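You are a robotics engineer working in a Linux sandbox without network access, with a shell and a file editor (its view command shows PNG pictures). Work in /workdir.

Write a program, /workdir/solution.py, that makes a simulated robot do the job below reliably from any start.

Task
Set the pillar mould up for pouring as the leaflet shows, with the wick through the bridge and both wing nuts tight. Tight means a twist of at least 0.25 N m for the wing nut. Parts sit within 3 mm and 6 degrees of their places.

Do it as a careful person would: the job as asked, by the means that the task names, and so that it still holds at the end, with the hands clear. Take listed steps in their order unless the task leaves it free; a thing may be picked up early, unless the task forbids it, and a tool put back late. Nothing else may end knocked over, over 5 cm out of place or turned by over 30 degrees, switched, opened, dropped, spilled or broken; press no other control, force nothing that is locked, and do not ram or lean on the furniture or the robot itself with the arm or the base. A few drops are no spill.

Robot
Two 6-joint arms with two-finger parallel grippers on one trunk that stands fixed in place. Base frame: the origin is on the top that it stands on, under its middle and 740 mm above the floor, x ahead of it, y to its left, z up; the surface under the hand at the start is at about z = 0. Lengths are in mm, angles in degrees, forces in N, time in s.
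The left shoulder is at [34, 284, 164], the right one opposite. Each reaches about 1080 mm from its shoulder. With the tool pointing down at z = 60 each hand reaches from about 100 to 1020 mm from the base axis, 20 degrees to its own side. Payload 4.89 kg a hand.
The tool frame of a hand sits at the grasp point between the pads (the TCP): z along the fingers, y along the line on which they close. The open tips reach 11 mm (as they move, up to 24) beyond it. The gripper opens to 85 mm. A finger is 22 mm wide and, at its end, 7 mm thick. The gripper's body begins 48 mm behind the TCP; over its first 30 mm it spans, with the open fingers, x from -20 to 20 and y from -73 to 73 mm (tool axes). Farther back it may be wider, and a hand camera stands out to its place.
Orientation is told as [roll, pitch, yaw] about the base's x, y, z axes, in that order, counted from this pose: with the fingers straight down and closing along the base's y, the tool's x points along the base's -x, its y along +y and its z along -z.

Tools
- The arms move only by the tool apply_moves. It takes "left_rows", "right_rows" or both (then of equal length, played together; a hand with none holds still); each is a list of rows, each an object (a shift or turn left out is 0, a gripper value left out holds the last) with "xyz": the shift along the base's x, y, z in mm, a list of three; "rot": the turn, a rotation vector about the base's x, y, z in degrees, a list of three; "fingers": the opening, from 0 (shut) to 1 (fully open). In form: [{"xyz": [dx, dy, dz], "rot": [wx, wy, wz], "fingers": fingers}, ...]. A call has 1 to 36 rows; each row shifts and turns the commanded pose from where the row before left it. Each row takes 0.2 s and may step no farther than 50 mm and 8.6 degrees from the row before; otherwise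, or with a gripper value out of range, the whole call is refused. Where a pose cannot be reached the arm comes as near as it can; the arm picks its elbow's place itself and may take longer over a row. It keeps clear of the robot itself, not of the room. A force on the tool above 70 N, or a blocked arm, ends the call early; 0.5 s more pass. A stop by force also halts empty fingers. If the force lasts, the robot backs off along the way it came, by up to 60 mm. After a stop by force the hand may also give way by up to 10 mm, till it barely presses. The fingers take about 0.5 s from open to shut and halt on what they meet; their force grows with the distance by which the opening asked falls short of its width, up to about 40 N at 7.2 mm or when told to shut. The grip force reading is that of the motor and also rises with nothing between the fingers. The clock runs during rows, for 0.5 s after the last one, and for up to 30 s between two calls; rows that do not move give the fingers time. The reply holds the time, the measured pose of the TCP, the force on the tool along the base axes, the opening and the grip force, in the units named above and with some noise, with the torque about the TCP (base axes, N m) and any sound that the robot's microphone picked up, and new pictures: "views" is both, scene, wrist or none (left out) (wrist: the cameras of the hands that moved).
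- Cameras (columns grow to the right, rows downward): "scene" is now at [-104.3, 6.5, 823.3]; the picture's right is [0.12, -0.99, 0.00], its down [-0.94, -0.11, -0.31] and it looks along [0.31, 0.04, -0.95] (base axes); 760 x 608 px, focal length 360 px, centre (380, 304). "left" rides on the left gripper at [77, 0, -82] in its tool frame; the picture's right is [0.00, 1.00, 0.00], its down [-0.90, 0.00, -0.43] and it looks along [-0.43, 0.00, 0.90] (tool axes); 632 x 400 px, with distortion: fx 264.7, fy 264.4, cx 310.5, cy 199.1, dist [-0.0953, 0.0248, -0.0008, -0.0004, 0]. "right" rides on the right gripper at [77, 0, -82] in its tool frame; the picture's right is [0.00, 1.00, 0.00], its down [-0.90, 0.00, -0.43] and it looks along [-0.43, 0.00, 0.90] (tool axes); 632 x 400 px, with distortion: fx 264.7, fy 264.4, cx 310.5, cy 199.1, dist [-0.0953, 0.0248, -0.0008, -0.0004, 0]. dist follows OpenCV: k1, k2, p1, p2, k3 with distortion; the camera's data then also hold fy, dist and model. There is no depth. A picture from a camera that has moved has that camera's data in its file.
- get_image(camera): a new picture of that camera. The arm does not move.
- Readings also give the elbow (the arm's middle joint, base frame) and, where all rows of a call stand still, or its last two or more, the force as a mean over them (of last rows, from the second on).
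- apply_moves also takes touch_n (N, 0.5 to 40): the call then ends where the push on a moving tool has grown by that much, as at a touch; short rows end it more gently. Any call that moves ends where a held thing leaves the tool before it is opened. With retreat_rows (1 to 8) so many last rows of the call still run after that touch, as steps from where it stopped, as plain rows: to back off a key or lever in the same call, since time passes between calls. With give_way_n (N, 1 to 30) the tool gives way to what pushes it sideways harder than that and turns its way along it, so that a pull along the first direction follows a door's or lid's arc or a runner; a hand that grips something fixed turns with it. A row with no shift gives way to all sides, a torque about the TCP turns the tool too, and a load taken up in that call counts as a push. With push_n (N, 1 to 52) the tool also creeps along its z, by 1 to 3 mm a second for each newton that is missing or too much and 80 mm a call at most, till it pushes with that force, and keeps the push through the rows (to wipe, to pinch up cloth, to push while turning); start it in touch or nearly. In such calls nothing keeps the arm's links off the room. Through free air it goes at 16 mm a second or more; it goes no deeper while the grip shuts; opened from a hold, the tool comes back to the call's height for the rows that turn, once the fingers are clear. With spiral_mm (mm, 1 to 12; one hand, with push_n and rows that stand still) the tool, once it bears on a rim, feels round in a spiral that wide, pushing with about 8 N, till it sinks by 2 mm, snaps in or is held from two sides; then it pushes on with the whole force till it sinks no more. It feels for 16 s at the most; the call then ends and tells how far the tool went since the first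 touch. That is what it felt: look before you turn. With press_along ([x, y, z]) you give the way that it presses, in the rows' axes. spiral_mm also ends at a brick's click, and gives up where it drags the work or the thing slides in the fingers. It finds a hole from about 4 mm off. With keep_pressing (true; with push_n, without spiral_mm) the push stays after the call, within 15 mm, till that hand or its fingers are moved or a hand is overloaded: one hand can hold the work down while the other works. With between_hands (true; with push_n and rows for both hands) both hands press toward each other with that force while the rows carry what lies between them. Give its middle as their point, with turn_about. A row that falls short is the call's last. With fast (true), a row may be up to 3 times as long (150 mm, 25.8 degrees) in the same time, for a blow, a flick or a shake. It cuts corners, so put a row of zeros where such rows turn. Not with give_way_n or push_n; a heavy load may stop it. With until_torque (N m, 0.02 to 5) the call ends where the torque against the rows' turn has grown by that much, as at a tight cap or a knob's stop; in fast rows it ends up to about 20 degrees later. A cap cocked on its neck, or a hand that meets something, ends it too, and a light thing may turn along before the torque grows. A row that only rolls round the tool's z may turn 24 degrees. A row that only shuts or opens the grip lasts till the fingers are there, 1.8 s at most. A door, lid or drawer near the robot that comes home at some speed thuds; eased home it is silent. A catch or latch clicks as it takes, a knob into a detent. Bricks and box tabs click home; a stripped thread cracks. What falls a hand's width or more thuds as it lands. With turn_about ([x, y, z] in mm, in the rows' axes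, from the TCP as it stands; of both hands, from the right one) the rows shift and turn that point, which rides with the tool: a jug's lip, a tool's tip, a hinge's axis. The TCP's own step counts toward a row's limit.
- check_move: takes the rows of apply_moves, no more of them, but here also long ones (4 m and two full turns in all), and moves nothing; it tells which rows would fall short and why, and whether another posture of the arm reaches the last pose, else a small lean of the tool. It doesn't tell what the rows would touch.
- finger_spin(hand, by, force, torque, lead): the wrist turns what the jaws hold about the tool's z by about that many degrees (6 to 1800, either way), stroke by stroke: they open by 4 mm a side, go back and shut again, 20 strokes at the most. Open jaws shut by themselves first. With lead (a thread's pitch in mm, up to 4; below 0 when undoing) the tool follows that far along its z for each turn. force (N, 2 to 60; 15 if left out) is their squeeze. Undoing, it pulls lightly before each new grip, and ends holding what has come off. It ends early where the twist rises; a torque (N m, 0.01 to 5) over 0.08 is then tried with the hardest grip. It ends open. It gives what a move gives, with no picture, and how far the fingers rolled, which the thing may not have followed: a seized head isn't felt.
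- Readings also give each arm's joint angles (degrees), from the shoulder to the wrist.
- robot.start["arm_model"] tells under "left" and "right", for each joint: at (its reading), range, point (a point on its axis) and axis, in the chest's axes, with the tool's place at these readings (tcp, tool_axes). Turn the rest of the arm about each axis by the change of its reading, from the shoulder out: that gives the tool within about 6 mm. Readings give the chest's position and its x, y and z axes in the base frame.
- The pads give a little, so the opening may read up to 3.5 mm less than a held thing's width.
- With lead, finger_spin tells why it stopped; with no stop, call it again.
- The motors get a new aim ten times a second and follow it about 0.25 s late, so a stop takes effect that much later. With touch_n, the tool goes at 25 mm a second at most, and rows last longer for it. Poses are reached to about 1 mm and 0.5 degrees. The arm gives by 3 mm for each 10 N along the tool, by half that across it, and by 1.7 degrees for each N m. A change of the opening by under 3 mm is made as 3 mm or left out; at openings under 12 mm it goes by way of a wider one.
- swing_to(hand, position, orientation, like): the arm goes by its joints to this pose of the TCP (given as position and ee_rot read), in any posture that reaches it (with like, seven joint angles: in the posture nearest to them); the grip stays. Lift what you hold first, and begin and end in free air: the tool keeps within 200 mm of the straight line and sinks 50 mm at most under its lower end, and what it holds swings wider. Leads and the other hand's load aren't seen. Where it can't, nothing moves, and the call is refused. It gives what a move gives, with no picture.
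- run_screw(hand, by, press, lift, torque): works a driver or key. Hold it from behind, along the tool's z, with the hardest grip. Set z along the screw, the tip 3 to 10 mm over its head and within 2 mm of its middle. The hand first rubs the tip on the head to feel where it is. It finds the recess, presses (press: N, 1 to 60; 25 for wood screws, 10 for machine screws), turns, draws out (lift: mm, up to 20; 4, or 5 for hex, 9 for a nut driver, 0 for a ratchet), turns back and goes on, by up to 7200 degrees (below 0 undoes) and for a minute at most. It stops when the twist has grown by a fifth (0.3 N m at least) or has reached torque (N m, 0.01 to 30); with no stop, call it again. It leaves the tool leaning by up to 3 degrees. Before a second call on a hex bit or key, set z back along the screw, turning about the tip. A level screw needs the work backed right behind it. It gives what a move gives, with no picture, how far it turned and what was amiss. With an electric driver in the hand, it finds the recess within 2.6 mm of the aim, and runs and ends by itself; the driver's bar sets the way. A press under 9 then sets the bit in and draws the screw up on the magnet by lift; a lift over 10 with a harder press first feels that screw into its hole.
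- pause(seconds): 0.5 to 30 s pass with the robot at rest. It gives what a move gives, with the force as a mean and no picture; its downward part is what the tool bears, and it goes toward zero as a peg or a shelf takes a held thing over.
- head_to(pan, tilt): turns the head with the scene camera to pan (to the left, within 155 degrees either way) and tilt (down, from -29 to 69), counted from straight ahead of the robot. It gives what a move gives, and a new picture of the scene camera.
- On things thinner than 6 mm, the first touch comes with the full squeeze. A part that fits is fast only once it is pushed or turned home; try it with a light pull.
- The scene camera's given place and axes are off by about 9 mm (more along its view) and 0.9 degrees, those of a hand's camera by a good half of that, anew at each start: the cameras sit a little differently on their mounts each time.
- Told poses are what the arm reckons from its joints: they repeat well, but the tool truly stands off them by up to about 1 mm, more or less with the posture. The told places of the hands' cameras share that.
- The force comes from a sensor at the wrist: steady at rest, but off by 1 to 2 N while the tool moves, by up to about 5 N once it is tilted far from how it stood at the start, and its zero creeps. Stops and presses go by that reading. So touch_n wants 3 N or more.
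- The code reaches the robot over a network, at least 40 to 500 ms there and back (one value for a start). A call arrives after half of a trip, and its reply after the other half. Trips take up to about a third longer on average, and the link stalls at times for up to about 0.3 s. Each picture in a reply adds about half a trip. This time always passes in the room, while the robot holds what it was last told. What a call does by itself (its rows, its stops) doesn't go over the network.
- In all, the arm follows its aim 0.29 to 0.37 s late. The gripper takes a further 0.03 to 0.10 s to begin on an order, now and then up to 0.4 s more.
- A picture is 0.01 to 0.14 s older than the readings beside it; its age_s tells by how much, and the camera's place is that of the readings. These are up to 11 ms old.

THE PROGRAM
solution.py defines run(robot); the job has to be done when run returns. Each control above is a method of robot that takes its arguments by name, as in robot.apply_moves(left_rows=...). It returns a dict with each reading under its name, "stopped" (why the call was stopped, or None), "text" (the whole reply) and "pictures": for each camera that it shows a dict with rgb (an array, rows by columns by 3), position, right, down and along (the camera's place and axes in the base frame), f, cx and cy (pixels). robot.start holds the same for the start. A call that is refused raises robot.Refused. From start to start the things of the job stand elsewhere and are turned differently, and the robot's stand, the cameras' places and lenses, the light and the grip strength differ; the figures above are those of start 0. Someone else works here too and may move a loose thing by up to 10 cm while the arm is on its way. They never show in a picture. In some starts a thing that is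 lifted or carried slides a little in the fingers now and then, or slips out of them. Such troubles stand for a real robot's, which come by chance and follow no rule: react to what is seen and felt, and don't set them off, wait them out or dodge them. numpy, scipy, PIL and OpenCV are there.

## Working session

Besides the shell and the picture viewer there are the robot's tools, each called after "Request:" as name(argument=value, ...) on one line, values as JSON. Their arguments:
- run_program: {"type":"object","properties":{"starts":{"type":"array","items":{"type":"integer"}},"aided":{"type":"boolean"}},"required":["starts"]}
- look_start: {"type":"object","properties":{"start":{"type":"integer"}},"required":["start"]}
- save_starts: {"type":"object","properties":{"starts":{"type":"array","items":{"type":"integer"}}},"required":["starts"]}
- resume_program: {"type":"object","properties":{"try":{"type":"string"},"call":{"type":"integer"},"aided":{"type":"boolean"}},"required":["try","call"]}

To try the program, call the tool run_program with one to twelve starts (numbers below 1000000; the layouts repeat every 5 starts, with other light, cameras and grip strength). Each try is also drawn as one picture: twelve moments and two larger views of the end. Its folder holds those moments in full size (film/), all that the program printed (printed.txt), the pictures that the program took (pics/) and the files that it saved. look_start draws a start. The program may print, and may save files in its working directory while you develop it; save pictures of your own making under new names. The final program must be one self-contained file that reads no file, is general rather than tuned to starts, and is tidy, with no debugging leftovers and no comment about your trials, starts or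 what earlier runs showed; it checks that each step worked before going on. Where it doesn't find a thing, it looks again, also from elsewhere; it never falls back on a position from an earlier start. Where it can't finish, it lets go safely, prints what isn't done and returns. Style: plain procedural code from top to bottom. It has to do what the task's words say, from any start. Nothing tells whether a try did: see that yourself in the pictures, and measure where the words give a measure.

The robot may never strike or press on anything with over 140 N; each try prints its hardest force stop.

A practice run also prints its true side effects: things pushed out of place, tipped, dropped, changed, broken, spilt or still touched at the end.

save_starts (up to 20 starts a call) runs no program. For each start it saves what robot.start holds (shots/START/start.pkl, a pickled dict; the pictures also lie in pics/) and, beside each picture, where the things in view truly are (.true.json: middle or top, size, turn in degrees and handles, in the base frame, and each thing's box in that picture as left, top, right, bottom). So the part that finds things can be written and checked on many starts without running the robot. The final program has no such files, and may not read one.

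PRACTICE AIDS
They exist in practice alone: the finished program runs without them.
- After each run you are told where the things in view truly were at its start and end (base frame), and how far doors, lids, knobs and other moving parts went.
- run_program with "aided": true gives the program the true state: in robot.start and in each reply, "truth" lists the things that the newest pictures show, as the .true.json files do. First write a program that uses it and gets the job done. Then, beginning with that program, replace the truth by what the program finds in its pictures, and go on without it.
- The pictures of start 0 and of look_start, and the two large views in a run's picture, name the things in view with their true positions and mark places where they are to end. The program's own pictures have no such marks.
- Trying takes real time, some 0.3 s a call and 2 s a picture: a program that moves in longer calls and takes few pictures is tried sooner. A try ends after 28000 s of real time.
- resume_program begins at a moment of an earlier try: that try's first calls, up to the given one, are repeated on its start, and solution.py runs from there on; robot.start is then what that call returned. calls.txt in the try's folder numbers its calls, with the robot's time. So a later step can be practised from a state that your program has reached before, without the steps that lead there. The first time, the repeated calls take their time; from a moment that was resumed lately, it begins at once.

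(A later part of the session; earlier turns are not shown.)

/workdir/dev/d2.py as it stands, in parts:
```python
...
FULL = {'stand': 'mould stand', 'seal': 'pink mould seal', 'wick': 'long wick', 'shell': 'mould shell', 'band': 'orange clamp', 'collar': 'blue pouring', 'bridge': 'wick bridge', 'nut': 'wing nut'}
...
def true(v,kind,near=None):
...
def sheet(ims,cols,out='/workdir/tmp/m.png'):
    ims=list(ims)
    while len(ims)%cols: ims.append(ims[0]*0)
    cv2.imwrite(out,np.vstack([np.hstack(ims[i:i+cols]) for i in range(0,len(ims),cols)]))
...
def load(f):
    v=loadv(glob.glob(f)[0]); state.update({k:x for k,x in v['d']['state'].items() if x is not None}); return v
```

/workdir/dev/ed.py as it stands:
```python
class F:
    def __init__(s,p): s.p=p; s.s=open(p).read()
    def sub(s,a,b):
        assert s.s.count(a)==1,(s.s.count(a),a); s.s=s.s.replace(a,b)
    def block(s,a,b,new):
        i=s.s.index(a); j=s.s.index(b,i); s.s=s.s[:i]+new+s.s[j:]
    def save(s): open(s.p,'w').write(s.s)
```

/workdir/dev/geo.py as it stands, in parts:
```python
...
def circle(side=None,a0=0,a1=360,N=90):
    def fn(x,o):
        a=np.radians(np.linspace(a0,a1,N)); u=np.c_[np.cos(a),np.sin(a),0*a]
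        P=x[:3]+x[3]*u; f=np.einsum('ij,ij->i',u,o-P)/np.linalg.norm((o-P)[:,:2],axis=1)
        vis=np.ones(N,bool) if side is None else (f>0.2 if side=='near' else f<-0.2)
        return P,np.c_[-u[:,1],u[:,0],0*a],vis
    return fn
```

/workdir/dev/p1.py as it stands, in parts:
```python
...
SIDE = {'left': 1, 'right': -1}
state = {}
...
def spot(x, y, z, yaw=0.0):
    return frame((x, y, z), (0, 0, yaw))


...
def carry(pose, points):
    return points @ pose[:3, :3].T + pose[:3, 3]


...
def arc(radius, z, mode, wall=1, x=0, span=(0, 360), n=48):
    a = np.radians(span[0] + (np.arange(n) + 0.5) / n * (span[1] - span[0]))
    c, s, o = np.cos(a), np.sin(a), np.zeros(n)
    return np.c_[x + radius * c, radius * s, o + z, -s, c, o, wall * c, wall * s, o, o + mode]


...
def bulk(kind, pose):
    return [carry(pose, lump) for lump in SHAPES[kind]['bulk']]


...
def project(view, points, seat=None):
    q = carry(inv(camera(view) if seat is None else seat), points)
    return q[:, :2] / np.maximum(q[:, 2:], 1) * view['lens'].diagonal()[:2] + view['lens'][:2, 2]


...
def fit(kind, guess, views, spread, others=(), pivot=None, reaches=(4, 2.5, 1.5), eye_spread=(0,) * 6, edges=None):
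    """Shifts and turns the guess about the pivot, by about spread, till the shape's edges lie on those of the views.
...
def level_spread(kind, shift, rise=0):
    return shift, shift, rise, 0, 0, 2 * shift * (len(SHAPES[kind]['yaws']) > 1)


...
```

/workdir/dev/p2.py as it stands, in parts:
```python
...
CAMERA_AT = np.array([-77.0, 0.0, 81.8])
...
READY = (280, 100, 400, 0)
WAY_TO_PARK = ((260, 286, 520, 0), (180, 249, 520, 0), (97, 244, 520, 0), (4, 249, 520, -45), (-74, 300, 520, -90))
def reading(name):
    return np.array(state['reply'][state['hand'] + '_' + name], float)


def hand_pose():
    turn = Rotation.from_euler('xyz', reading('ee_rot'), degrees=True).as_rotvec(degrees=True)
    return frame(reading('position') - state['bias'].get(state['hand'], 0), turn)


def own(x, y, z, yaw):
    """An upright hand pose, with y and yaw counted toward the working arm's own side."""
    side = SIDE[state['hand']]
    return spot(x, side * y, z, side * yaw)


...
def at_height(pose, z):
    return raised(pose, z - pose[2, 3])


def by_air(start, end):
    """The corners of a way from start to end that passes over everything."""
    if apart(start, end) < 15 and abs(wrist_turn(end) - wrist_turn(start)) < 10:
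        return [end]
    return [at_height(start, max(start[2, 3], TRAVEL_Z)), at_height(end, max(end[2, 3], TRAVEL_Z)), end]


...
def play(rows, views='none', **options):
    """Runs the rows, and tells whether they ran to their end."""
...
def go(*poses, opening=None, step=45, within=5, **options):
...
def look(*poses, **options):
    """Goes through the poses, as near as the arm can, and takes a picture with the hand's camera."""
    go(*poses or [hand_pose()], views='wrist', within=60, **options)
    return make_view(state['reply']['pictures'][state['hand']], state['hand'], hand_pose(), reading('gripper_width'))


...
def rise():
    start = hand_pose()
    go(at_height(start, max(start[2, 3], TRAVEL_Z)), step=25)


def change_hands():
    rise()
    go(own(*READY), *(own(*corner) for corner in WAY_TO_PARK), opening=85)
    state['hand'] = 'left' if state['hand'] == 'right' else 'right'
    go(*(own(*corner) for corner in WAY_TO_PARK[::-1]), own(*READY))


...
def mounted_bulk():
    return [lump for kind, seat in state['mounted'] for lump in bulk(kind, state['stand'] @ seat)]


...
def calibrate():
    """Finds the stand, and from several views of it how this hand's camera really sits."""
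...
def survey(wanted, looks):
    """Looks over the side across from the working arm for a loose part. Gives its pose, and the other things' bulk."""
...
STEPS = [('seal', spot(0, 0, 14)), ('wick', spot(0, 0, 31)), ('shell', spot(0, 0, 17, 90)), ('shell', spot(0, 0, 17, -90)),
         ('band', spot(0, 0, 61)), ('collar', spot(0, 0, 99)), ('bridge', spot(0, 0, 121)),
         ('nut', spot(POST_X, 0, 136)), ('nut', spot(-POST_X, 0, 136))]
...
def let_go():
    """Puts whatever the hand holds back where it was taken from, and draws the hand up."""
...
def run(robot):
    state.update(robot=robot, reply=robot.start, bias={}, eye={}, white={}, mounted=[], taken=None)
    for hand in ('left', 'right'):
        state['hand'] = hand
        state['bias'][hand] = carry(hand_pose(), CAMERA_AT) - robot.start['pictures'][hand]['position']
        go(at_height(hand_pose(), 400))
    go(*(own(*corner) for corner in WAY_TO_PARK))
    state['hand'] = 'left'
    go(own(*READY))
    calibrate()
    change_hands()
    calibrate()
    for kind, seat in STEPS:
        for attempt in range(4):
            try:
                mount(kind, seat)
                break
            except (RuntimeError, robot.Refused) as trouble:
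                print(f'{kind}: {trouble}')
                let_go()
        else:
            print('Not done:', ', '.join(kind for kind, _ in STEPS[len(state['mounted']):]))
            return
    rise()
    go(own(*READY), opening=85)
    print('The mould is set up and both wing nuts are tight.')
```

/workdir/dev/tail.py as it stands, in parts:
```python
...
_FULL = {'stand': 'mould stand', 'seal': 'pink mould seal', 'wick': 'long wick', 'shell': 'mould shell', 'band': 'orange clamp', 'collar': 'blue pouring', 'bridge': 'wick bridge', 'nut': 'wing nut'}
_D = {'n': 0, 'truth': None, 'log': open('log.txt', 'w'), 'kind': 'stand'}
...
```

View /workdir/tmp/m.png

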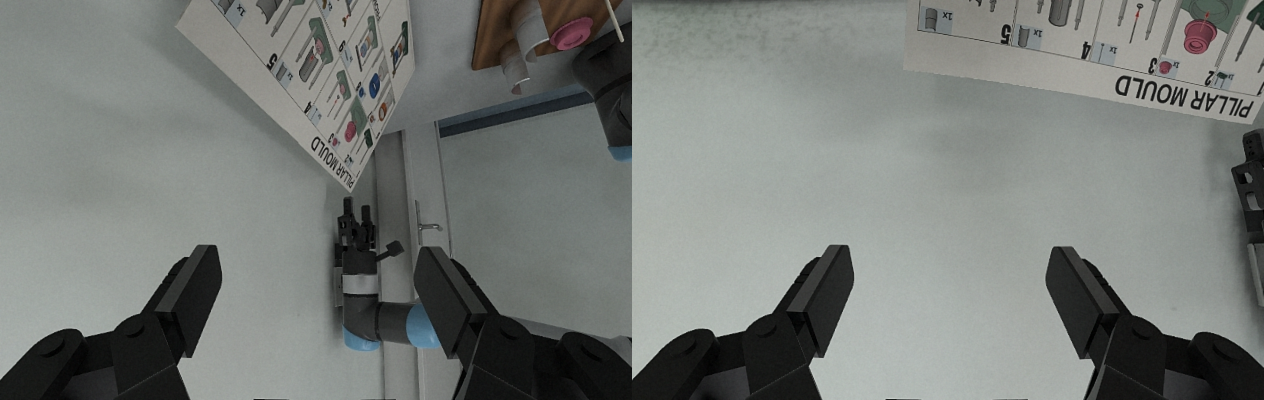

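```bash
cd /workdir; python -c "
import cv2,numpy as np
a=cv2.imread('runs/032_start18/wall0.png')[170:370,290:450][::-1,::-1]
b=cv2.imread('runs/032_start18/wall1.png')[120:320,472:632][::-1,::-1]
cv2.imwrite('tmp/m.png',cv2.resize(np.hstack([a,b]),None,fx=3.5,fy=3.5,interpolation=cv2.INTER_CUBIC))"; python - <<'E'
import pickle,glob,json
for s in range(20):
    for f in glob.glob(f'/workdir/shots/{s}/pics/*.true.json'):
        for t in json.load(open(f)) if isinstance(json.load(open(f)),list) else json.load(open(f)).get('things',[]):
            if not any(k in t['name'] for k in ('mould s','wick','nut','band','collar','board')): print(s,t['name'],t.get('centre'),t.get('size'),t.get('yaw'),t.get('foot_top_z'))
E
```

```text
0 pillar mould leaflet [441.0, 61.0, 133.0] [420.0, 193.0, 265.0] -101.0 [0.0, 265.0]
0 pillar mould leaflet [441.0, 61.0, 133.0] [420.0, 193.0, 265.0] -101.0 [0.0, 265.0]
0 pillar mould leaflet [441.0, 61.0, 133.0] [420.0, 193.0, 265.0] -101.0 [0.0, 265.0]
1 pillar mould leaflet [483.0, 58.0, 133.0] [420.0, 193.0, 265.0] -88.0 [0.0, 265.0]
1 pillar mould leaflet [483.0, 58.0, 133.0] [420.0, 193.0, 265.0] -88.0 [0.0, 265.0]
1 pillar mould leaflet [483.0, 58.0, 133.0] [420.0, 193.0, 265.0] -88.0 [0.0, 265.0]
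2 pillar mould leaflet [482.0, -74.0, 133.0] [420.0, 193.0, 265.0] -82.0 [0.0, 265.0]
2 pillar mould leaflet [482.0, -74.0, 133.0] [420.0, 193.0, 265.0] -82.0 [0.0, 265.0]
2 pillar mould leaflet [482.0, -74.0, 133.0] [420.0, 193.0, 265.0] -82.0 [0.0, 265.0]
3 pillar mould leaflet [476.0, 30.0, 133.0] [420.0, 193.0, 265.0] -101.0 [0.0, 265.0]
3 room door lever [563.0, 711.0, 281.0] None None None
3 pillar mould leaflet [476.0, 30.0, 133.0] [420.0, 193.0, 265.0] -101.0 [0.0, 265.0]
3 room door lever [563.0, 711.0, 281.0] None None None
3 pillar mould leaflet [476.0, 30.0, 133.0] [420.0, 193.0, 265.0] -101.0 [0.0, 265.0]
3 room door lever [563.0, 711.0, 281.0] None None None
4 pillar mould leaflet [462.0, 125.0, 133.0] [420.0, 193.0, 265.0] -81.0 [0.0, 265.0]
4 pillar mould leaflet [462.0, 125.0, 133.0] [420.0, 193.0, 265.0] -81.0 [0.0, 265.0]
4 pillar mould leaflet [462.0, 125.0, 133.0] [420.0, 193.0, 265.0] -81.0 [0.0, 265.0]
5 pillar mould leaflet [441.0, 61.0, 133.0] [420.0, 193.0, 265.0] -101.0 [0.0, 265.0]
5 pillar mould leaflet [441.0, 61.0, 133.0] [420.0, 193.0, 265.0] -101.0 [0.0, 265.0]
5 pillar mould leaflet [441.0, 61.0, 133.0] [420.0, 193.0, 265.0] -101.0 [0.0, 265.0]
6 pillar mould leaflet [483.0, 58.0, 133.0] [420.0, 193.0, 265.0] -88.0 [0.0, 265.0]
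6 pillar mould leaflet [483.0, 58.0, 133.0] [420.0, 193.0, 265.0] -88.0 [0.0, 265.0]
6 pillar mould leaflet [483.0, 58.0, 133.0] [420.0, 193.0, 265.0] -88.0 [0.0, 265.0]
7 pillar mould leaflet [482.0, -74.0, 133.0] [420.0, 193.0, 265.0] -82.0 [0.0, 265.0]
7 pillar mould leaflet [482.0, -74.0, 133.0] [420.0, 193.0, 265.0] -82.0 [0.0, 265.0]
7 pillar mould leaflet [482.0, -74.0, 133.0] [420.0, 193.0, 265.0] -82.0 [0.0, 265.0]
8 pillar mould leaflet [476.0, 30.0, 133.0] [420.0, 193.0, 265.0] -101.0 [0.0, 265.0]
8 pillar mould leaflet [476.0, 30.0, 133.0] [420.0, 193.0, 265.0] -101.0 [0.0, 265.0]
8 pillar mould leaflet [476.0, 30.0, 133.0] [420.0, 193.0, 265.0] -101.0 [0.0, 265.0]
9 pillar mould leaflet [462.0, 125.0, 133.0] [420.0, 193.0, 265.0] -81.0 [0.0, 265.0]
9 pillar mould leaflet [462.0, 125.0, 133.0] [420.0, 193.0, 265.0] -81.0 [0.0, 265.0]
9 pillar mould leaflet [462.0, 125.0, 133.0] [420.0, 193.0, 265.0] -81.0 [0.0, 265.0]
10 pillar mould leaflet [441.0, 61.0, 133.0] [420.0, 193.0, 265.0] -101.0 [0.0, 265.0]
10 pillar mould leaflet [441.0, 61.0, 133.0] [420.0, 193.0, 265.0] -101.0 [0.0, 265.0]
10 pillar mould leaflet [441.0, 61.0, 133.0] [420.0, 193.0, 265.0] -101.0 [0.0, 265.0]
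11 pillar mould leaflet [483.0, 58.0, 133.0] [420.0, 193.0, 265.0] -88.0 [0.0, 265.0]
11 pillar mould leaflet [483.0, 58.0, 133.0] [420.0, 193.0, 265.0] -88.0 [0.0, 265.0]
11 pillar mould leaflet [483.0, 58.0, 133.0] [420.0, 193.0, 265.0] -88.0 [0.0, 265.0]
12 pillar mould leaflet [482.0, -74.0, 133.0] [420.0, 193.0, 265.0] -82.0 [0.0, 265.0]
12 pillar mould leaflet [482.0, -74.0, 133.0] [420.0, 193.0, 265.0] -82.0 [0.0, 265.0]
12 pillar mould leaflet [482.0, -74.0, 133.0] [420.0, 193.0, 265.0] -82.0 [0.0, 265.0]
13 pillar mould leaflet [476.0, 30.0, 133.0] [420.0, 193.0, 265.0] -101.0 [0.0, 265.0]
13 pillar mould leaflet [476.0, 30.0, 133.0] [420.0, 193.0, 265.0] -101.0 [0.0, 265.0]
13 pillar mould leaflet [476.0, 30.0, 133.0] [420.0, 193.0, 265.0] -101.0 [0.0, 265.0]
14 pillar mould leaflet [462.0, 125.0, 133.0] [420.0, 193.0, 265.0] -81.0 [0.0, 265.0]
14 pillar mould leaflet [462.0, 125.0, 133.0] [420.0, 193.0, 265.0] -81.0 [0.0, 265.0]
14 pillar mould leaflet [462.0, 125.0, 133.0] [420.0, 193.0, 265.0] -81.0 [0.0, 265.0]
15 pillar mould leaflet [441.0, 61.0, 133.0] [420.0, 193.0, 265.0] -101.0 [0.0, 265.0]
15 pillar mould leaflet [441.0, 61.0, 133.0] [420.0, 193.0, 265.0] -101.0 [0.0, 265.0]
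15 pillar mould leaflet [441.0, 61.0, 133.0] [420.0, 193.0, 265.0] -101.0 [0.0, 265.0]
16 pillar mould leaflet [483.0, 58.0, 133.0] [420.0, 193.0, 265.0] -88.0 [0.0, 265.0]
16 pillar mould leaflet [483.0, 58.0, 133.0] [420.0, 193.0, 265.0] -88.0 [0.0, 265.0]
16 pillar mould leaflet [483.0, 58.0, 133.0] [420.0, 193.0, 265.0] -88.0 [0.0, 265.0]
17 pillar mould leaflet [482.0, -74.0, 133.0] [420.0, 193.0, 265.0] -82.0 [0.0, 265.0]
17 pillar mould leaflet [482.0, -74.0, 133.0] [420.0, 193.0, 265.0] -82.0 [0.0, 265.0]
17 pillar mould leaflet [482.0, -74.0, 133.0] [420.0, 193.0, 265.0] -82.0 [0.0, 265.0]
18 pillar mould leaflet [476.0, 30.0, 133.0] [420.0, 193.0, 265.0] -101.0 [0.0, 265.0]
18 pillar mould leaflet [476.0, 30.0, 133.0] [420.0, 193.0, 265.0] -101.0 [0.0, 265.0]
18 pillar mould leaflet [476.0, 30.0, 133.0] [420.0, 193.0, 265.0] -101.0 [0.0, 265.0]
19 pillar mould leaflet [462.0, 125.0, 133.0] [420.0, 193.0, 265.0] -81.0 [0.0, 265.0]
19 room door lever [563.0, 711.0, 281.0] None None None
19 pillar mould leaflet [462.0, 125.0, 133.0] [420.0, 193.0, 265.0] -81.0 [0.0, 265.0]
19 room door lever [563.0, 711.0, 281.0] None None None
19 pillar mould leaflet [462.0, 125.0, 133.0] [420.0, 193.0, 265.0] -81.0 [0.0, 265.0]
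19 room door lever [563.0, 711.0, 281.0] None None None
```

View /workdir/tmp/m.png

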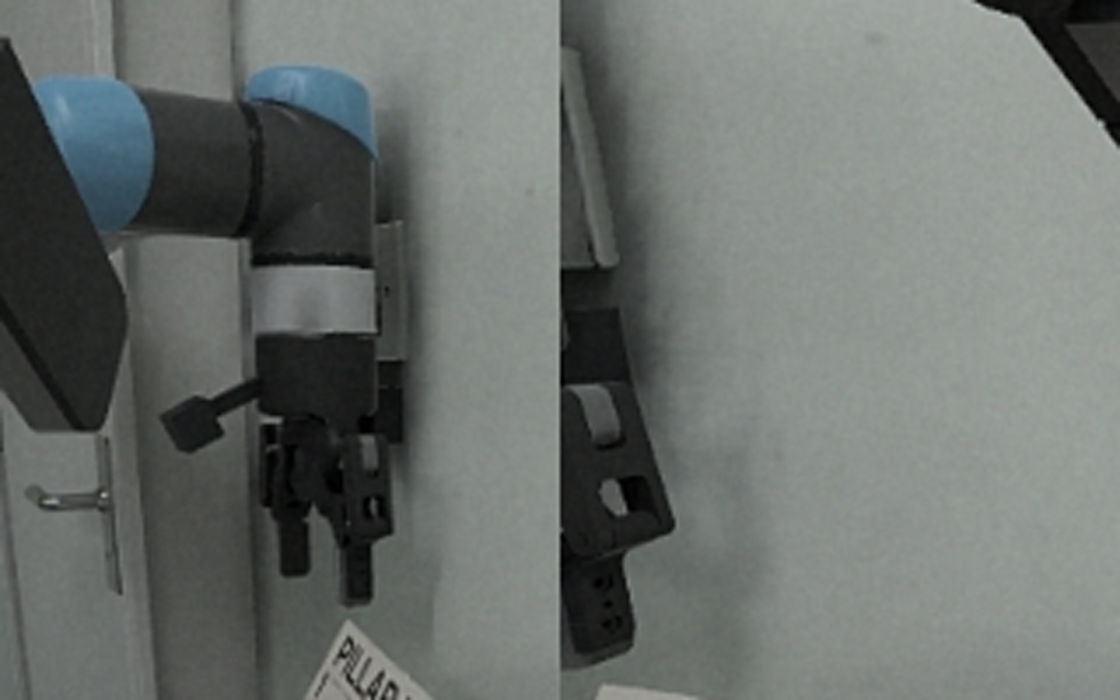

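```bash
cd /workdir/dev; cat > /tmp/e.py <<'E'
from ed import F
f=F('p2.py')
f.sub("""        go(at_height(hand_pose(), 400))
""","""        play([{'xyz': [-5, 0, 8]}] * 4, touch_n=10)
        go(at_height(spot(-40, 0, 0) @ hand_pose(), 400))
""")
f.save()
E
PYTHONPATH=. python /tmp/e.py
cat > x2.py <<'E'
def begin(robot):
    state.update(robot=robot, reply=robot.start, bias={}, eye={}, white={}, mounted=[], taken=None)
    for hand in ('left', 'right'):
        state['hand'] = hand
        state['bias'][hand] = carry(hand_pose(), CAMERA_AT) - robot.start['pictures'][hand]['position']
        play([{'xyz': [-5, 0, 8]}] * 4, touch_n=10)
        go(at_height(spot(-40, 0, 0) @ hand_pose(), 400))
    go(*(own(*corner) for corner in WAY_TO_PARK))
    state['hand'] = 'left'
    go(own(*READY)); calibrate(); change_hands(); calibrate()
def gallery(x, y):
    for p in ((x + 30, y, 290, 0), (x + 10, y + 40, 190, 50), (x + 10, y - 50, 190, -50), (x - 10, y, 170, 0)):
        try: look(spot(*p), opening=85)
        except RuntimeError as e: print(e)
def run(robot):
    begin(robot)
    s = int(abs(robot.start['left_position'][0]) * 10) % 2
    order = [['wick', 'shell', 'seal'], ['shell', 'seal', 'wick']][s] + ['nut', 'collar', 'band']
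    for n, kind in enumerate(order):
        _D['kind'] = kind
        y = (-50, 100, 30, -50, 100, 30)[n]; x = 275 if n < 3 else 260
        for h, v in ((30, 60), (140, 60), (140, 225), (250, 225)):
            try:
                pick(kind, dict(STEPS)[kind]); rise()
                z = h - state['held'][2, 3]; side = SIDE[state['hand']]
                H = hand_pose(); H[:3, 3] = x, y - side * (0.35 * v), z
                go(*by_air(hand_pose(), H))
                play([{'xyz': [0, side * v * 0.2, 0]}, {'xyz': [0, side * v * 0.2, 0], 'fingers': (reading('gripper_width') + 10) / 85}, {'xyz': [0, side * v * 0.2 * (h > 100), 0]}])
                rise(); look(spot(x + 30, y, 290, 0), opening=85)
                t = min([t for t in state['reply']['truth'] if _FULL[kind] in t['name']], key=lambda t: np.hypot(t['centre'][0] - x, t['centre'][1] - y))
                print(kind, h, v, t['centre'], 'tilt', t['tilt'], t['foot_top_z'])
                if t['tilt'] > 10: gallery(*t['centre'][:2]); break
            except RuntimeError as e:
                print(kind, h, v, e); let_go(); break
        else:
            try:
                pick(kind, dict(STEPS)[kind]); state['taken'] = kind, FIRST[kind]; let_go()
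            except Exception as e: print(kind, e)
FIRST = {}
_pick = pick
def pick(kind, seat):
    w = _pick(kind, seat); FIRST.setdefault(kind, state['taken'][1]); return w
E
cat p1.py p2.py tail.py x2.py > ../solution.py
```

```text
(no output)
```

Request:
run_program(starts=[18,4,3], aided=true)

```text
start 18: the program ran to its end; ended at 972 s after 324 calls; force stops 0; side effects: none; picture: runs/033_start18/film.png
truly, at the start (base frame, mm): mould stand middle [152.0, 19.0, 71.0], turned -88.0 degrees; pink mould seal middle [162.0, 298.0, 23.0], turned -100.0 degrees; long wick middle [147.0, 216.0, 66.0], turned -100.0 degrees; mould shell middle [258.0, 287.0, 57.0], turned -100.0 degrees; mould shell middle [242.0, 200.0, 57.0], turned -100.0 degrees; orange clamp band middle [169.0, -139.0, 20.0], turned -100.0 degrees; blue pouring collar middle [154.0, -230.0, 23.0], turned -100.0 degrees; wick bridge middle [246.0, -199.0, 24.0], turned -100.0 degrees; wing nut middle [97.0, -133.0, 22.0], turned -100.0 degrees; wing nut middle [84.0, -212.0, 22.0], turned -100.0 degrees; pillar mould leaflet middle [476.0, 30.0, 133.0], turned -101.0 degrees
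truly, at the end (base frame, mm): mould stand middle [152.0, 19.0, 71.0], turned -88.0 degrees; pink mould seal middle [267.0, 170.0, 23.0], turned 134.0 degrees; long wick middle [277.0, 58.0, 54.0], turned -85.0 degrees; mould shell middle [257.0, 287.0, 57.0], turned -101.0 degrees; mould shell middle [275.0, 229.0, 26.0], turned -88.0 degrees; orange clamp band middle [316.0, 4.0, 8.0], turned -91.0 degrees; blue pouring collar middle [260.0, 108.0, 29.0], turned -122.0 degrees; wick bridge middle [247.0, -199.0, 24.0], turned -100.0 degrees; wing nut middle [261.0, -78.0, 10.0], turned -105.0 degrees; wing nut middle [243.0, -30.0, 8.0], turned -147.0 degrees; pillar mould leaflet middle [476.0, 30.0, 133.0], turned -101.0 degrees; collar board middle [170.0, -186.0, 11.0], turned -100.0 degrees; shell board middle [207.0, 252.0, 7.0], turned -100.0 degrees
shell 30 60 the arm was stopped on its way: stopped in row 5 (right hand): the held thing left the tool; the commanded pose is now the measured one
seal 30 60 [275.0, 113.0, 11.0] tilt 0 [0.0, 21.0]
seal 140 60 [273.0, 106.0, 11.0] tilt 0 [0.0, 21.0]
seal 140 225 [267.0, 170.0, 23.0] tilt 180 [12.0, 33.0]
wick 30 60 [275.0, 44.0, 54.0] tilt 0 [0.0, 107.0]
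wick 140 60 the arm was stopped on its way: stopped in row 4 (left hand): the held thing left the tool; the commanded pose is now the measured one
nut 30 60 [260.0, -66.0, 10.0] tilt 0 [0.0, 21.0]
nut 140 60 [258.0, -62.0, 10.0] tilt 0 [0.0, 21.0]
nut 140 225 [260.0, -60.0, 10.0] tilt 0 [0.0, 21.0]
nut 250 225 [243.0, -30.0, 8.0] tilt 90 [-6.0, 21.0]
collar 30 60 [257.0, 103.0, 11.0] tilt 0 [0.0, 22.0]
collar 140 60 [260.0, 108.0, 29.0] tilt 90 [-9.0, 68.0]
band 30 60 [263.0, 18.0, 8.0] tilt 0 [0.0, 16.0]
band 140 60 it is not where it was seen

start 4: the program crashed; ended at 232 s after 84 calls; force stops 0; side effects: none; picture: runs/033_start4/film.png
truly, at the start (base frame, mm): mould stand middle [143.0, 19.0, 71.0], turned -90.0 degrees; pink mould seal middle [151.0, 292.0, 23.0], turned -103.0 degrees; long wick middle [132.0, 210.0, 66.0], turned -103.0 degrees; mould shell middle [246.0, 277.0, 57.0], turned -103.0 degrees; mould shell middle [226.0, 191.0, 57.0], turned -103.0 degrees; orange clamp band middle [91.0, -157.0, 20.0], turned -74.0 degrees; blue pouring collar middle [116.0, -246.0, 23.0], turned -74.0 degrees; wick bridge middle [186.0, -178.0, 24.0], turned -74.0 degrees; wing nut middle [23.0, -183.0, 22.0], turned -74.0 degrees; wing nut middle [46.0, -260.0, 22.0], turned -74.0 degrees; pillar mould leaflet middle [462.0, 125.0, 133.0], turned -81.0 degrees
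truly, at the end (base frame, mm): mould stand middle [143.0, 19.0, 71.0], turned -90.0 degrees; pink mould seal middle [151.0, 292.0, 23.0], turned -103.0 degrees; long wick middle [132.0, 210.0, 66.0], turned -103.0 degrees; mould shell middle [267.0, -39.0, 135.0], turned -107.0 degrees; mould shell middle [268.0, -38.0, 45.0], turned -106.0 degrees; orange clamp band middle [91.0, -157.0, 20.0], turned -74.0 degrees; blue pouring collar middle [116.0, -246.0, 23.0], turned -74.0 degrees; wick bridge middle [186.0, -178.0, 24.0], turned -74.0 degrees; wing nut middle [23.0, -183.0, 22.0], turned -74.0 degrees; wing nut middle [46.0, -260.0, 22.0], turned -74.0 degrees; pillar mould leaflet middle [462.0, 125.0, 133.0], turned -81.0 degrees; collar board middle [111.0, -199.0, 11.0], turned -74.0 degrees; shell board middle [193.0, 244.0, 7.0], turned -103.0 degrees
shell 30 60 [268.0, -38.0, 45.0] tilt 0 [0.0, 90.0]
shell 140 60 [267.0, -40.0, 135.0] tilt 0 [90.0, 180.0]
shell 140 225 it is not where it was seen
Traceback (most recent call last):
  File "solution.py", line 920, in run
    pick(kind, dict(STEPS)[kind]); rise()
    ~~~~^^^^^^^^^^^^^^^^^^^^^^^^^
  File "solution.py", line 938, in pick
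    w = _pick(kind, seat); FIRST.setdefault(kind, state['taken'][1]); return w
  File "solution.py", line 660, in pick
    part = refit(kind, part, near, 4)
  File "solution.py", line 637, in refit
    raise RuntimeError('it is not where it was seen')
RuntimeError: it is not where it was seen

During handling of the above exception, another exception occurred:

Traceback (most recent call last):
  File "solution.py", line 930, in run
    print(kind, h, v, e); let_go(); break
                          ~~~~~~^^
  File "solution.py", line 810, in let_go
    rise()
    ~~~~^^
  File "solution.py", line 480, in rise
    go(at_height(start, max(start[2, 3], TRAVEL_Z)), step=25)
    ~~^^^^^^^^^^^^^^^^^^^^^^^^^^^^^^^^^^^^^^^^^^^^^^^^^^^^^^^
  File "solution.py", line 452, in go
    raise RuntimeError('the arm fell short')
RuntimeError: the arm fell short

start 3: the program crashed; ended at 1114 s after 309 calls; force stops 0; side effects: none; picture: runs/033_start3/film.png
truly, at the start (base frame, mm): mould stand middle [152.0, 19.0, 71.0], turned -88.0 degrees; pink mould seal middle [162.0, 298.0, 23.0], turned -100.0 degrees; long wick middle [147.0, 216.0, 66.0], turned -100.0 degrees; mould shell middle [258.0, 287.0, 57.0], turned -100.0 degrees; mould shell middle [242.0, 200.0, 57.0], turned -100.0 degrees; orange clamp band middle [169.0, -139.0, 20.0], turned -100.0 degrees; blue pouring collar middle [154.0, -230.0, 23.0], turned -100.0 degrees; wing nut middle [97.0, -133.0, 22.0], turned -100.0 degrees; wing nut middle [84.0, -212.0, 22.0], turned -100.0 degrees; pillar mould leaflet middle [476.0, 30.0, 133.0], turned -101.0 degrees; shell board middle [207.0, 252.0, 7.0], turned -100.0 degrees; room door lever middle [563.0, 711.0, 281.0], turned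 to -0.0 degrees (shut 0.0, open 40.0)
truly, at the end (base frame, mm): 
truly, parts that move: room door lever turns from 0 (shut) to 40 (open) degrees: -0 at the start, -0 to -0 on the way, -0 at the end
wick 30 60 [274.0, -36.0, 54.0] tilt 0 [0.0, 107.0]
wick 140 60 [273.0, -59.0, 54.0] tilt 0 [0.0, 107.0]
wick 140 225 [275.0, -98.0, 54.0] tilt 0 [0.0, 107.0]
wick 250 225 [273.0, -58.0, 54.0] tilt 0 [0.0, 107.0]
wick it is not where it was seen
shell 30 60 [266.0, 113.0, 45.0] tilt 0 [0.0, 90.0]
shell 140 60 [197.0, 125.0, 14.0] tilt 90 [0.0, 27.0]
seal 30 60 [278.0, 40.0, 11.0] tilt 0 [0.0, 21.0]
seal 140 60 [270.0, 21.0, 11.0] tilt 0 [0.0, 21.0]
seal 140 225 [278.0, 51.0, 11.0] tilt 0 [0.0, 21.0]
seal 250 225 [265.0, -12.0, 11.0] tilt 180 [0.0, 21.0]
Traceback (most recent call last):
  File "solution.py", line 926, in run
    t = min([t for t in state['reply']['truth'] if _FULL[kind] in t['name']], key=lambda t: np.hypot(t['centre'][0] - x, t['centre'][1] - y))
ValueError: min() iterable argument is empty
```

```bash
cd /workdir; grep -B3 -A1 "left the tool" runs/033_start18/log.txt | cut -c1-200; ls runs/033_start*/*gallery*.pkl; tail -5 runs/033_start3/log.txt | cut -c1-200; tail -8 runs/033_start4/log.txt | cut -c1-200
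cd dev; cat > t20.py <<'E'
from d2 import *
ims=[]
for f,kind in [(f,os.path.basename(f).split('_')[1]) for f in sorted(glob.glob('/workdir/runs/033_start*/*gallery.pkl'))][1::2]:
    v=load(f); ts=[t for t in v['truth'] if FULL[kind] in t['name']]
    t=max(ts,key=lambda t:t['tilt']); c=project(v,np.array([t['centre']],float))[0]
    A=np.array([[-2.,0,(c[0]+65)*2],[0,-2.,(c[1]+65)*2]])
    ims.append(cv2.warpAffine(v['rgb'][:,:,::-1].clip(0,255).astype(np.uint8),A,(260,260),flags=cv2.INTER_CUBIC))
for f,kind in (('/workdir/runs/030_start24/027*pkl','wick'),('/workdir/runs/030_start19/017*pkl','seal')):
    v=load(f); t=max([t for t in v['truth'] if FULL[kind] in t['name']],key=lambda t:t['tilt']); print(t); c=project(v,np.array([t['centre']],float))[0]
    A=np.array([[-2.,0,(c[0]+65)*2],[0,-2.,(c[1]+65)*2]])
    ims.append(cv2.warpAffine(v['rgb'][:,:,::-1].clip(0,255).astype(np.uint8),A,(260,260),flags=cv2.INTER_CUBIC))
sheet(ims,4)
E
python t20.py
```

```text
   grip 3 ok [249.  199.7 116.5] yaw 80 F [-0.1 -0.6  0. ] Tz 0.01 w 6.0 
LOOK 016_shell_pick t 93.0 [249.  199.7 116.5] yaw 80 w 6.0
   fit pick shell q 0.77 [227.1 203.6  12. ] moved [-0.7  0.7 -0. ] [ 0.   0.  -2.1] err [-0.6 -0.2 -0. ] yaw 0 tilt 0
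   go 14 stopped in row 5 (right hand): the held thing left the tool; the comma [260.8  95.3 279.9] yaw 80 F [ 0.5 -0.3 -0.2] Tz 0.00 w 0.0 
LOOK 017_seal_survey t 103.0 [149.6 229.6 289.7] yaw 90 w 85.2
--
   fit refit wick q 0.87 [274.8  43.4   0. ] moved [-0.  -0.4  0. ] [0. 0. 0.] err [-0.2 -0.6  0. ] yaw -78 tilt 0
   grip 3 ok [274.7  43.4 107.2] yaw -90 F [-0.8 -0.6  0.5] Tz 0.02 w 2.8 
LOOK 054_wick_pick t 369.9 [274.7  43.4 107.2] yaw -90 w 2.8
   go 4 stopped in row 4 (left hand): the held thing left the tool; the comman [275.   43.2 137.3] yaw -90 F [-0.2 -1.6  0. ] Tz -0.01 w 0.0 
LOOK 055_nut_survey t 377.8 [ 150.4 -229.9  289.5] yaw -90 w 85.2
runs/033_start18/035_seal_gallery.pkl
runs/033_start18/036_seal_gallery.pkl
runs/033_start18/037_seal_gallery.pkl
runs/033_start18/038_seal_gallery.pkl
runs/033_start18/089_nut_gallery.pkl
runs/033_start18/090_nut_gallery.pkl
runs/033_start18/091_nut_gallery.pkl
runs/033_start18/092_nut_gallery.pkl
runs/033_start18/107_collar_gallery.pkl
runs/033_start18/108_collar_gallery.pkl
runs/033_start18/109_collar_gallery.pkl
runs/033_start18/110_collar_gallery.pkl
runs/033_start3/070_shell_gallery.pkl
runs/033_start3/071_shell_gallery.pkl
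runs/033_start3/072_shell_gallery.pkl
runs/033_start3/073_shell_gallery.pkl
runs/033_start3/113_seal_gallery.pkl
runs/033_start3/114_seal_gallery.pkl
runs/033_start3/115_seal_gallery.pkl
runs/033_start3/116_seal_gallery.pkl
   grip 3 ok [  98.  -134.    38.1] yaw -99 F [-0.3 -0.8  0.3] Tz -0.01 w 16.0 
LOOK 121_nut_pick t 1096.0 [  98.  -134.    38.1] yaw -99 w 16.0
   fit pick nut q 0.34 [  97.9 -133.4   12. ] moved [-0.2  0.1 -0. ] [-0.  -0.  -1.1] err [ 0.9 -0.4  0. ] yaw -0 tilt 1
   run 3 ok [260.  -47.9  56.1] yaw -99 F [ 0.1 -1.2 -0.2] Tz 0.01 w 26.0 
LOOK 122_nut_run t 1113.3 [290.2 -50.2 291.1] yaw 0 w 85.2
   fit find shell q 0.53 [302.4 -38.8   0. ] moved [-2.   2.1  0. ] [  0.   0. -11.] err [47.5 -4.5  0. ] yaw 25 tilt 0
   fit find shell q 0.36 [ 201.  -190.9    0. ] moved [-0.7  0.4  0. ] [ 0.   0.  -6.9] err [ -53.9 -156.6    0. ] yaw -11 tilt 0
   PLAN shell yaw -82 lean [0. 0. 0.] gap 88
LOOK 030_shell_pick t 226.0 [361.1 -56.1 206.1] yaw -83 w 24.0
LOOK 031_shell_pick t 229.8 [302.9 -69.  158.5] yaw -150 w 24.4
   fit <genexpr> shell q 0.14 [291.9 -50.2  12. ] moved [ 0.7 -0.   0. ] [0.  0.  4.9] err [ 37.1 -16.   12. ] yaw -39 tilt 0
   fit <genexpr> shell q 0.16 [302.5 -47.    0. ] moved [-0.7  3.1  0. ] [ 0.   0.  -2.1] err [ 47.7 -12.8   0. ] yaw -36 tilt 0
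   fit refit shell q 0.00 [302.5 -47.    0. ] moved [0. 0. 0.] [ 0.  0. -0.] err [ 47.7 -12.8   0. ] yaw -36 tilt 0
{'name': 'long wick', 'centre': [147.0, 137.0, 19.0], 'size': [20.0, 20.0, 107.0], 'yaw': -173.0, 'tilt': 93, 'foot_top_z': [2.0, 36.0]}
{'name': 'pink mould seal', 'centre': [139.0, -6.0, 46.0], 'size': [55.0, 55.0, 21.0], 'yaw': -164.0, 'tilt': 54, 'foot_top_z': [9.0, 83.0]}
```

View /workdir/tmp/m.png

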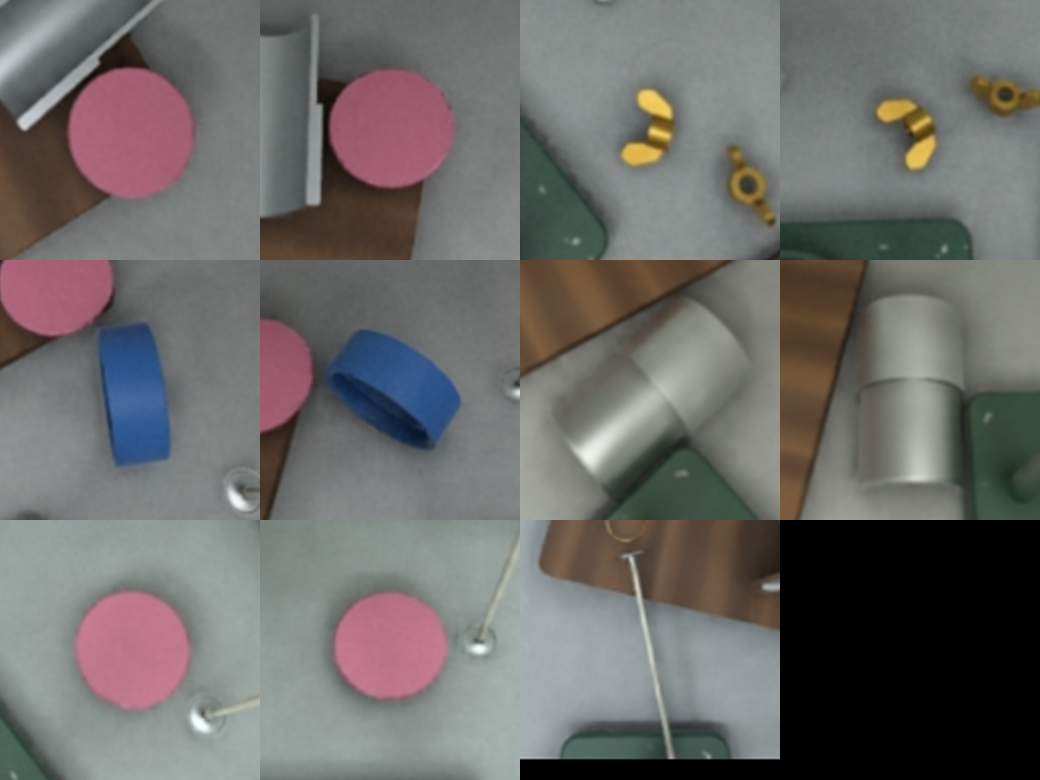

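```bash
cd /workdir/dev; cat > t21.py <<'E'
from d2 import *
exec(open('p2.py').read())
from multiprocessing import Pool
def job(f):
    v=load(f); n=len(state['mounted']); out=[]
    state['hand']=v['hand']
    base=list(state['mounted'])
    kind,seat=STEPS[n]
    for tag,(k,s),m in (('there',(kind,seat),base),('absent',STEPS[min(n+1,8)],base+[(kind,seat)])):
        if tag=='absent' and n==8: continue
        state['mounted']=m
        lumps=mounted_bulk()+bulk('stand',state['stand'])[:4]
        place=state['stand']@(at_height(s,129) if k=='nut' else s)
        p,q=max((fit(k,place@spot(0,0,0,y),[v],level_spread(k,1.5,1.5),lumps) for y in (range(0,180,15) if k=='nut' else [0])),key=lambda a:a[1])
        out.append((k+str(n+(tag=='absent')),tag,q,np.linalg.norm((p-place)[:3,3])))
    return out
fs=sorted(glob.glob('/workdir/runs/030_start*/*_seated.pkl'))
R=sum(Pool(8).map(job,fs),[])
for key in sorted({r[:2] for r in R},key=lambda k:(k[0][-1],k[1])):
    print(key,' '.join('%.2f/%.1f'%r[2:] for r in R if r[:2]==key))
E
nproc; python t21.py
cat > t22.py <<'E'
from d2 import *
v=load('/workdir/runs/030_start22/00[1-5]*pkl'); ims=[]
for f in sorted(glob.glob('/workdir/runs/030_start22/*survey.pkl'))[:1]+sorted(glob.glob('/workdir/runs/030_start22/*pkl'))[3:6]:
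    v=load(f); im=v['rgb'][:,:,::-1].clip(0,255).astype(np.uint8).copy()
    for r,z in ((30,0),(50,0),(30,100),(30,200)):
        for q in project(v,arc(r,z,0)[:,:3]): cv2.circle(im,tuple(np.clip(q,-9999,9999).astype(int)),1,(0,255,0) if z==0 else (0,0,255),-1)
    ims.append(im)
sheet(ims,2)
E
python t22.py
```

```text
2
('seal0', 'there') 0.88/0.9 0.84/1.1 0.80/0.7 0.90/0.8 0.84/0.6 0.74/0.8 0.75/2.8 0.93/0.8 0.81/0.7 0.84/0.8
('wick1', 'absent') 0.00/0.0 0.00/0.0 0.00/0.0 0.00/0.0 0.00/0.0 0.00/0.0 0.00/0.0 0.00/0.0 0.00/0.0 0.00/0.0
('wick1', 'there') 0.95/0.3 0.92/0.2 0.83/0.9 0.89/0.6 0.84/0.8 0.78/0.2 0.89/0.6 0.95/0.5 0.93/0.7
('shell2', 'absent') 0.18/1.8 0.14/0.8 0.19/2.3 0.16/2.4 0.19/0.7 0.16/1.7 0.18/3.1 0.16/1.4 0.14/1.5
('shell2', 'there') 0.90/1.3 0.80/0.6 0.82/0.8 0.88/1.4 0.84/0.8 0.95/0.5 0.82/0.9 0.85/1.0 0.86/0.4
('shell3', 'absent') 0.09/1.8 0.13/1.4 0.10/1.4 0.11/1.3 0.11/0.6 0.12/1.1 0.09/0.8 0.10/2.3 0.02/1.1
('shell3', 'there') 0.60/1.9 0.68/0.8 0.65/0.4 0.69/1.3 0.66/1.7 0.61/1.2 0.65/1.0 0.62/0.6 0.67/0.6
('band4', 'absent') 0.01/1.0 0.01/2.0 0.34/1.6 0.36/1.7 0.01/1.9 0.01/1.8 0.40/1.6 0.01/1.8 0.35/1.6
('band4', 'there') 0.49/0.6 0.68/0.9 0.72/1.5 0.58/1.2 0.67/0.9 0.60/1.4 0.51/2.0 0.61/0.7 0.56/1.3
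('collar5', 'absent') 0.07/1.8 0.07/2.4 0.12/1.6 0.12/0.1 0.09/2.9 0.12/3.0 0.05/2.0 0.10/2.7 0.06/0.8
('collar5', 'there') 0.77/0.9 0.85/0.2 0.82/0.3 0.78/0.2 0.78/0.9 0.77/0.7 0.86/0.5 0.83/0.6 0.80/0.6
('bridge6', 'absent') 0.10/1.8 0.00/0.0 0.00/0.0 0.16/1.0 0.04/2.2 0.04/0.9 0.11/0.5 0.04/2.7 0.07/2.5
('bridge6', 'there') 0.70/0.4 0.75/0.9 0.72/0.9 0.68/1.5 0.81/0.9 0.77/2.4 0.68/0.5 0.70/0.5 0.78/0.8
('nut7', 'absent') 0.13/2.4 0.18/1.8 0.03/1.7 0.14/3.7 0.11/0.4 0.02/0.8 0.16/3.3 0.13/2.1 0.13/1.7
('nut7', 'there') 0.42/1.4 0.55/1.1 0.65/0.4 0.59/0.6 0.58/1.3 0.55/1.8 0.57/1.8 0.52/1.3 0.55/1.8
('nut8', 'absent') 0.18/1.6 0.16/1.2 0.14/1.2 0.14/0.4 0.14/0.3 0.12/1.2 0.15/2.5 0.14/2.4 0.13/2.2
('nut8', 'there') 0.51/1.1 0.52/2.0 0.58/2.1 0.47/1.1 0.64/1.5 0.26/1.0 0.56/1.4 0.47/1.4 0.53/0.7
```

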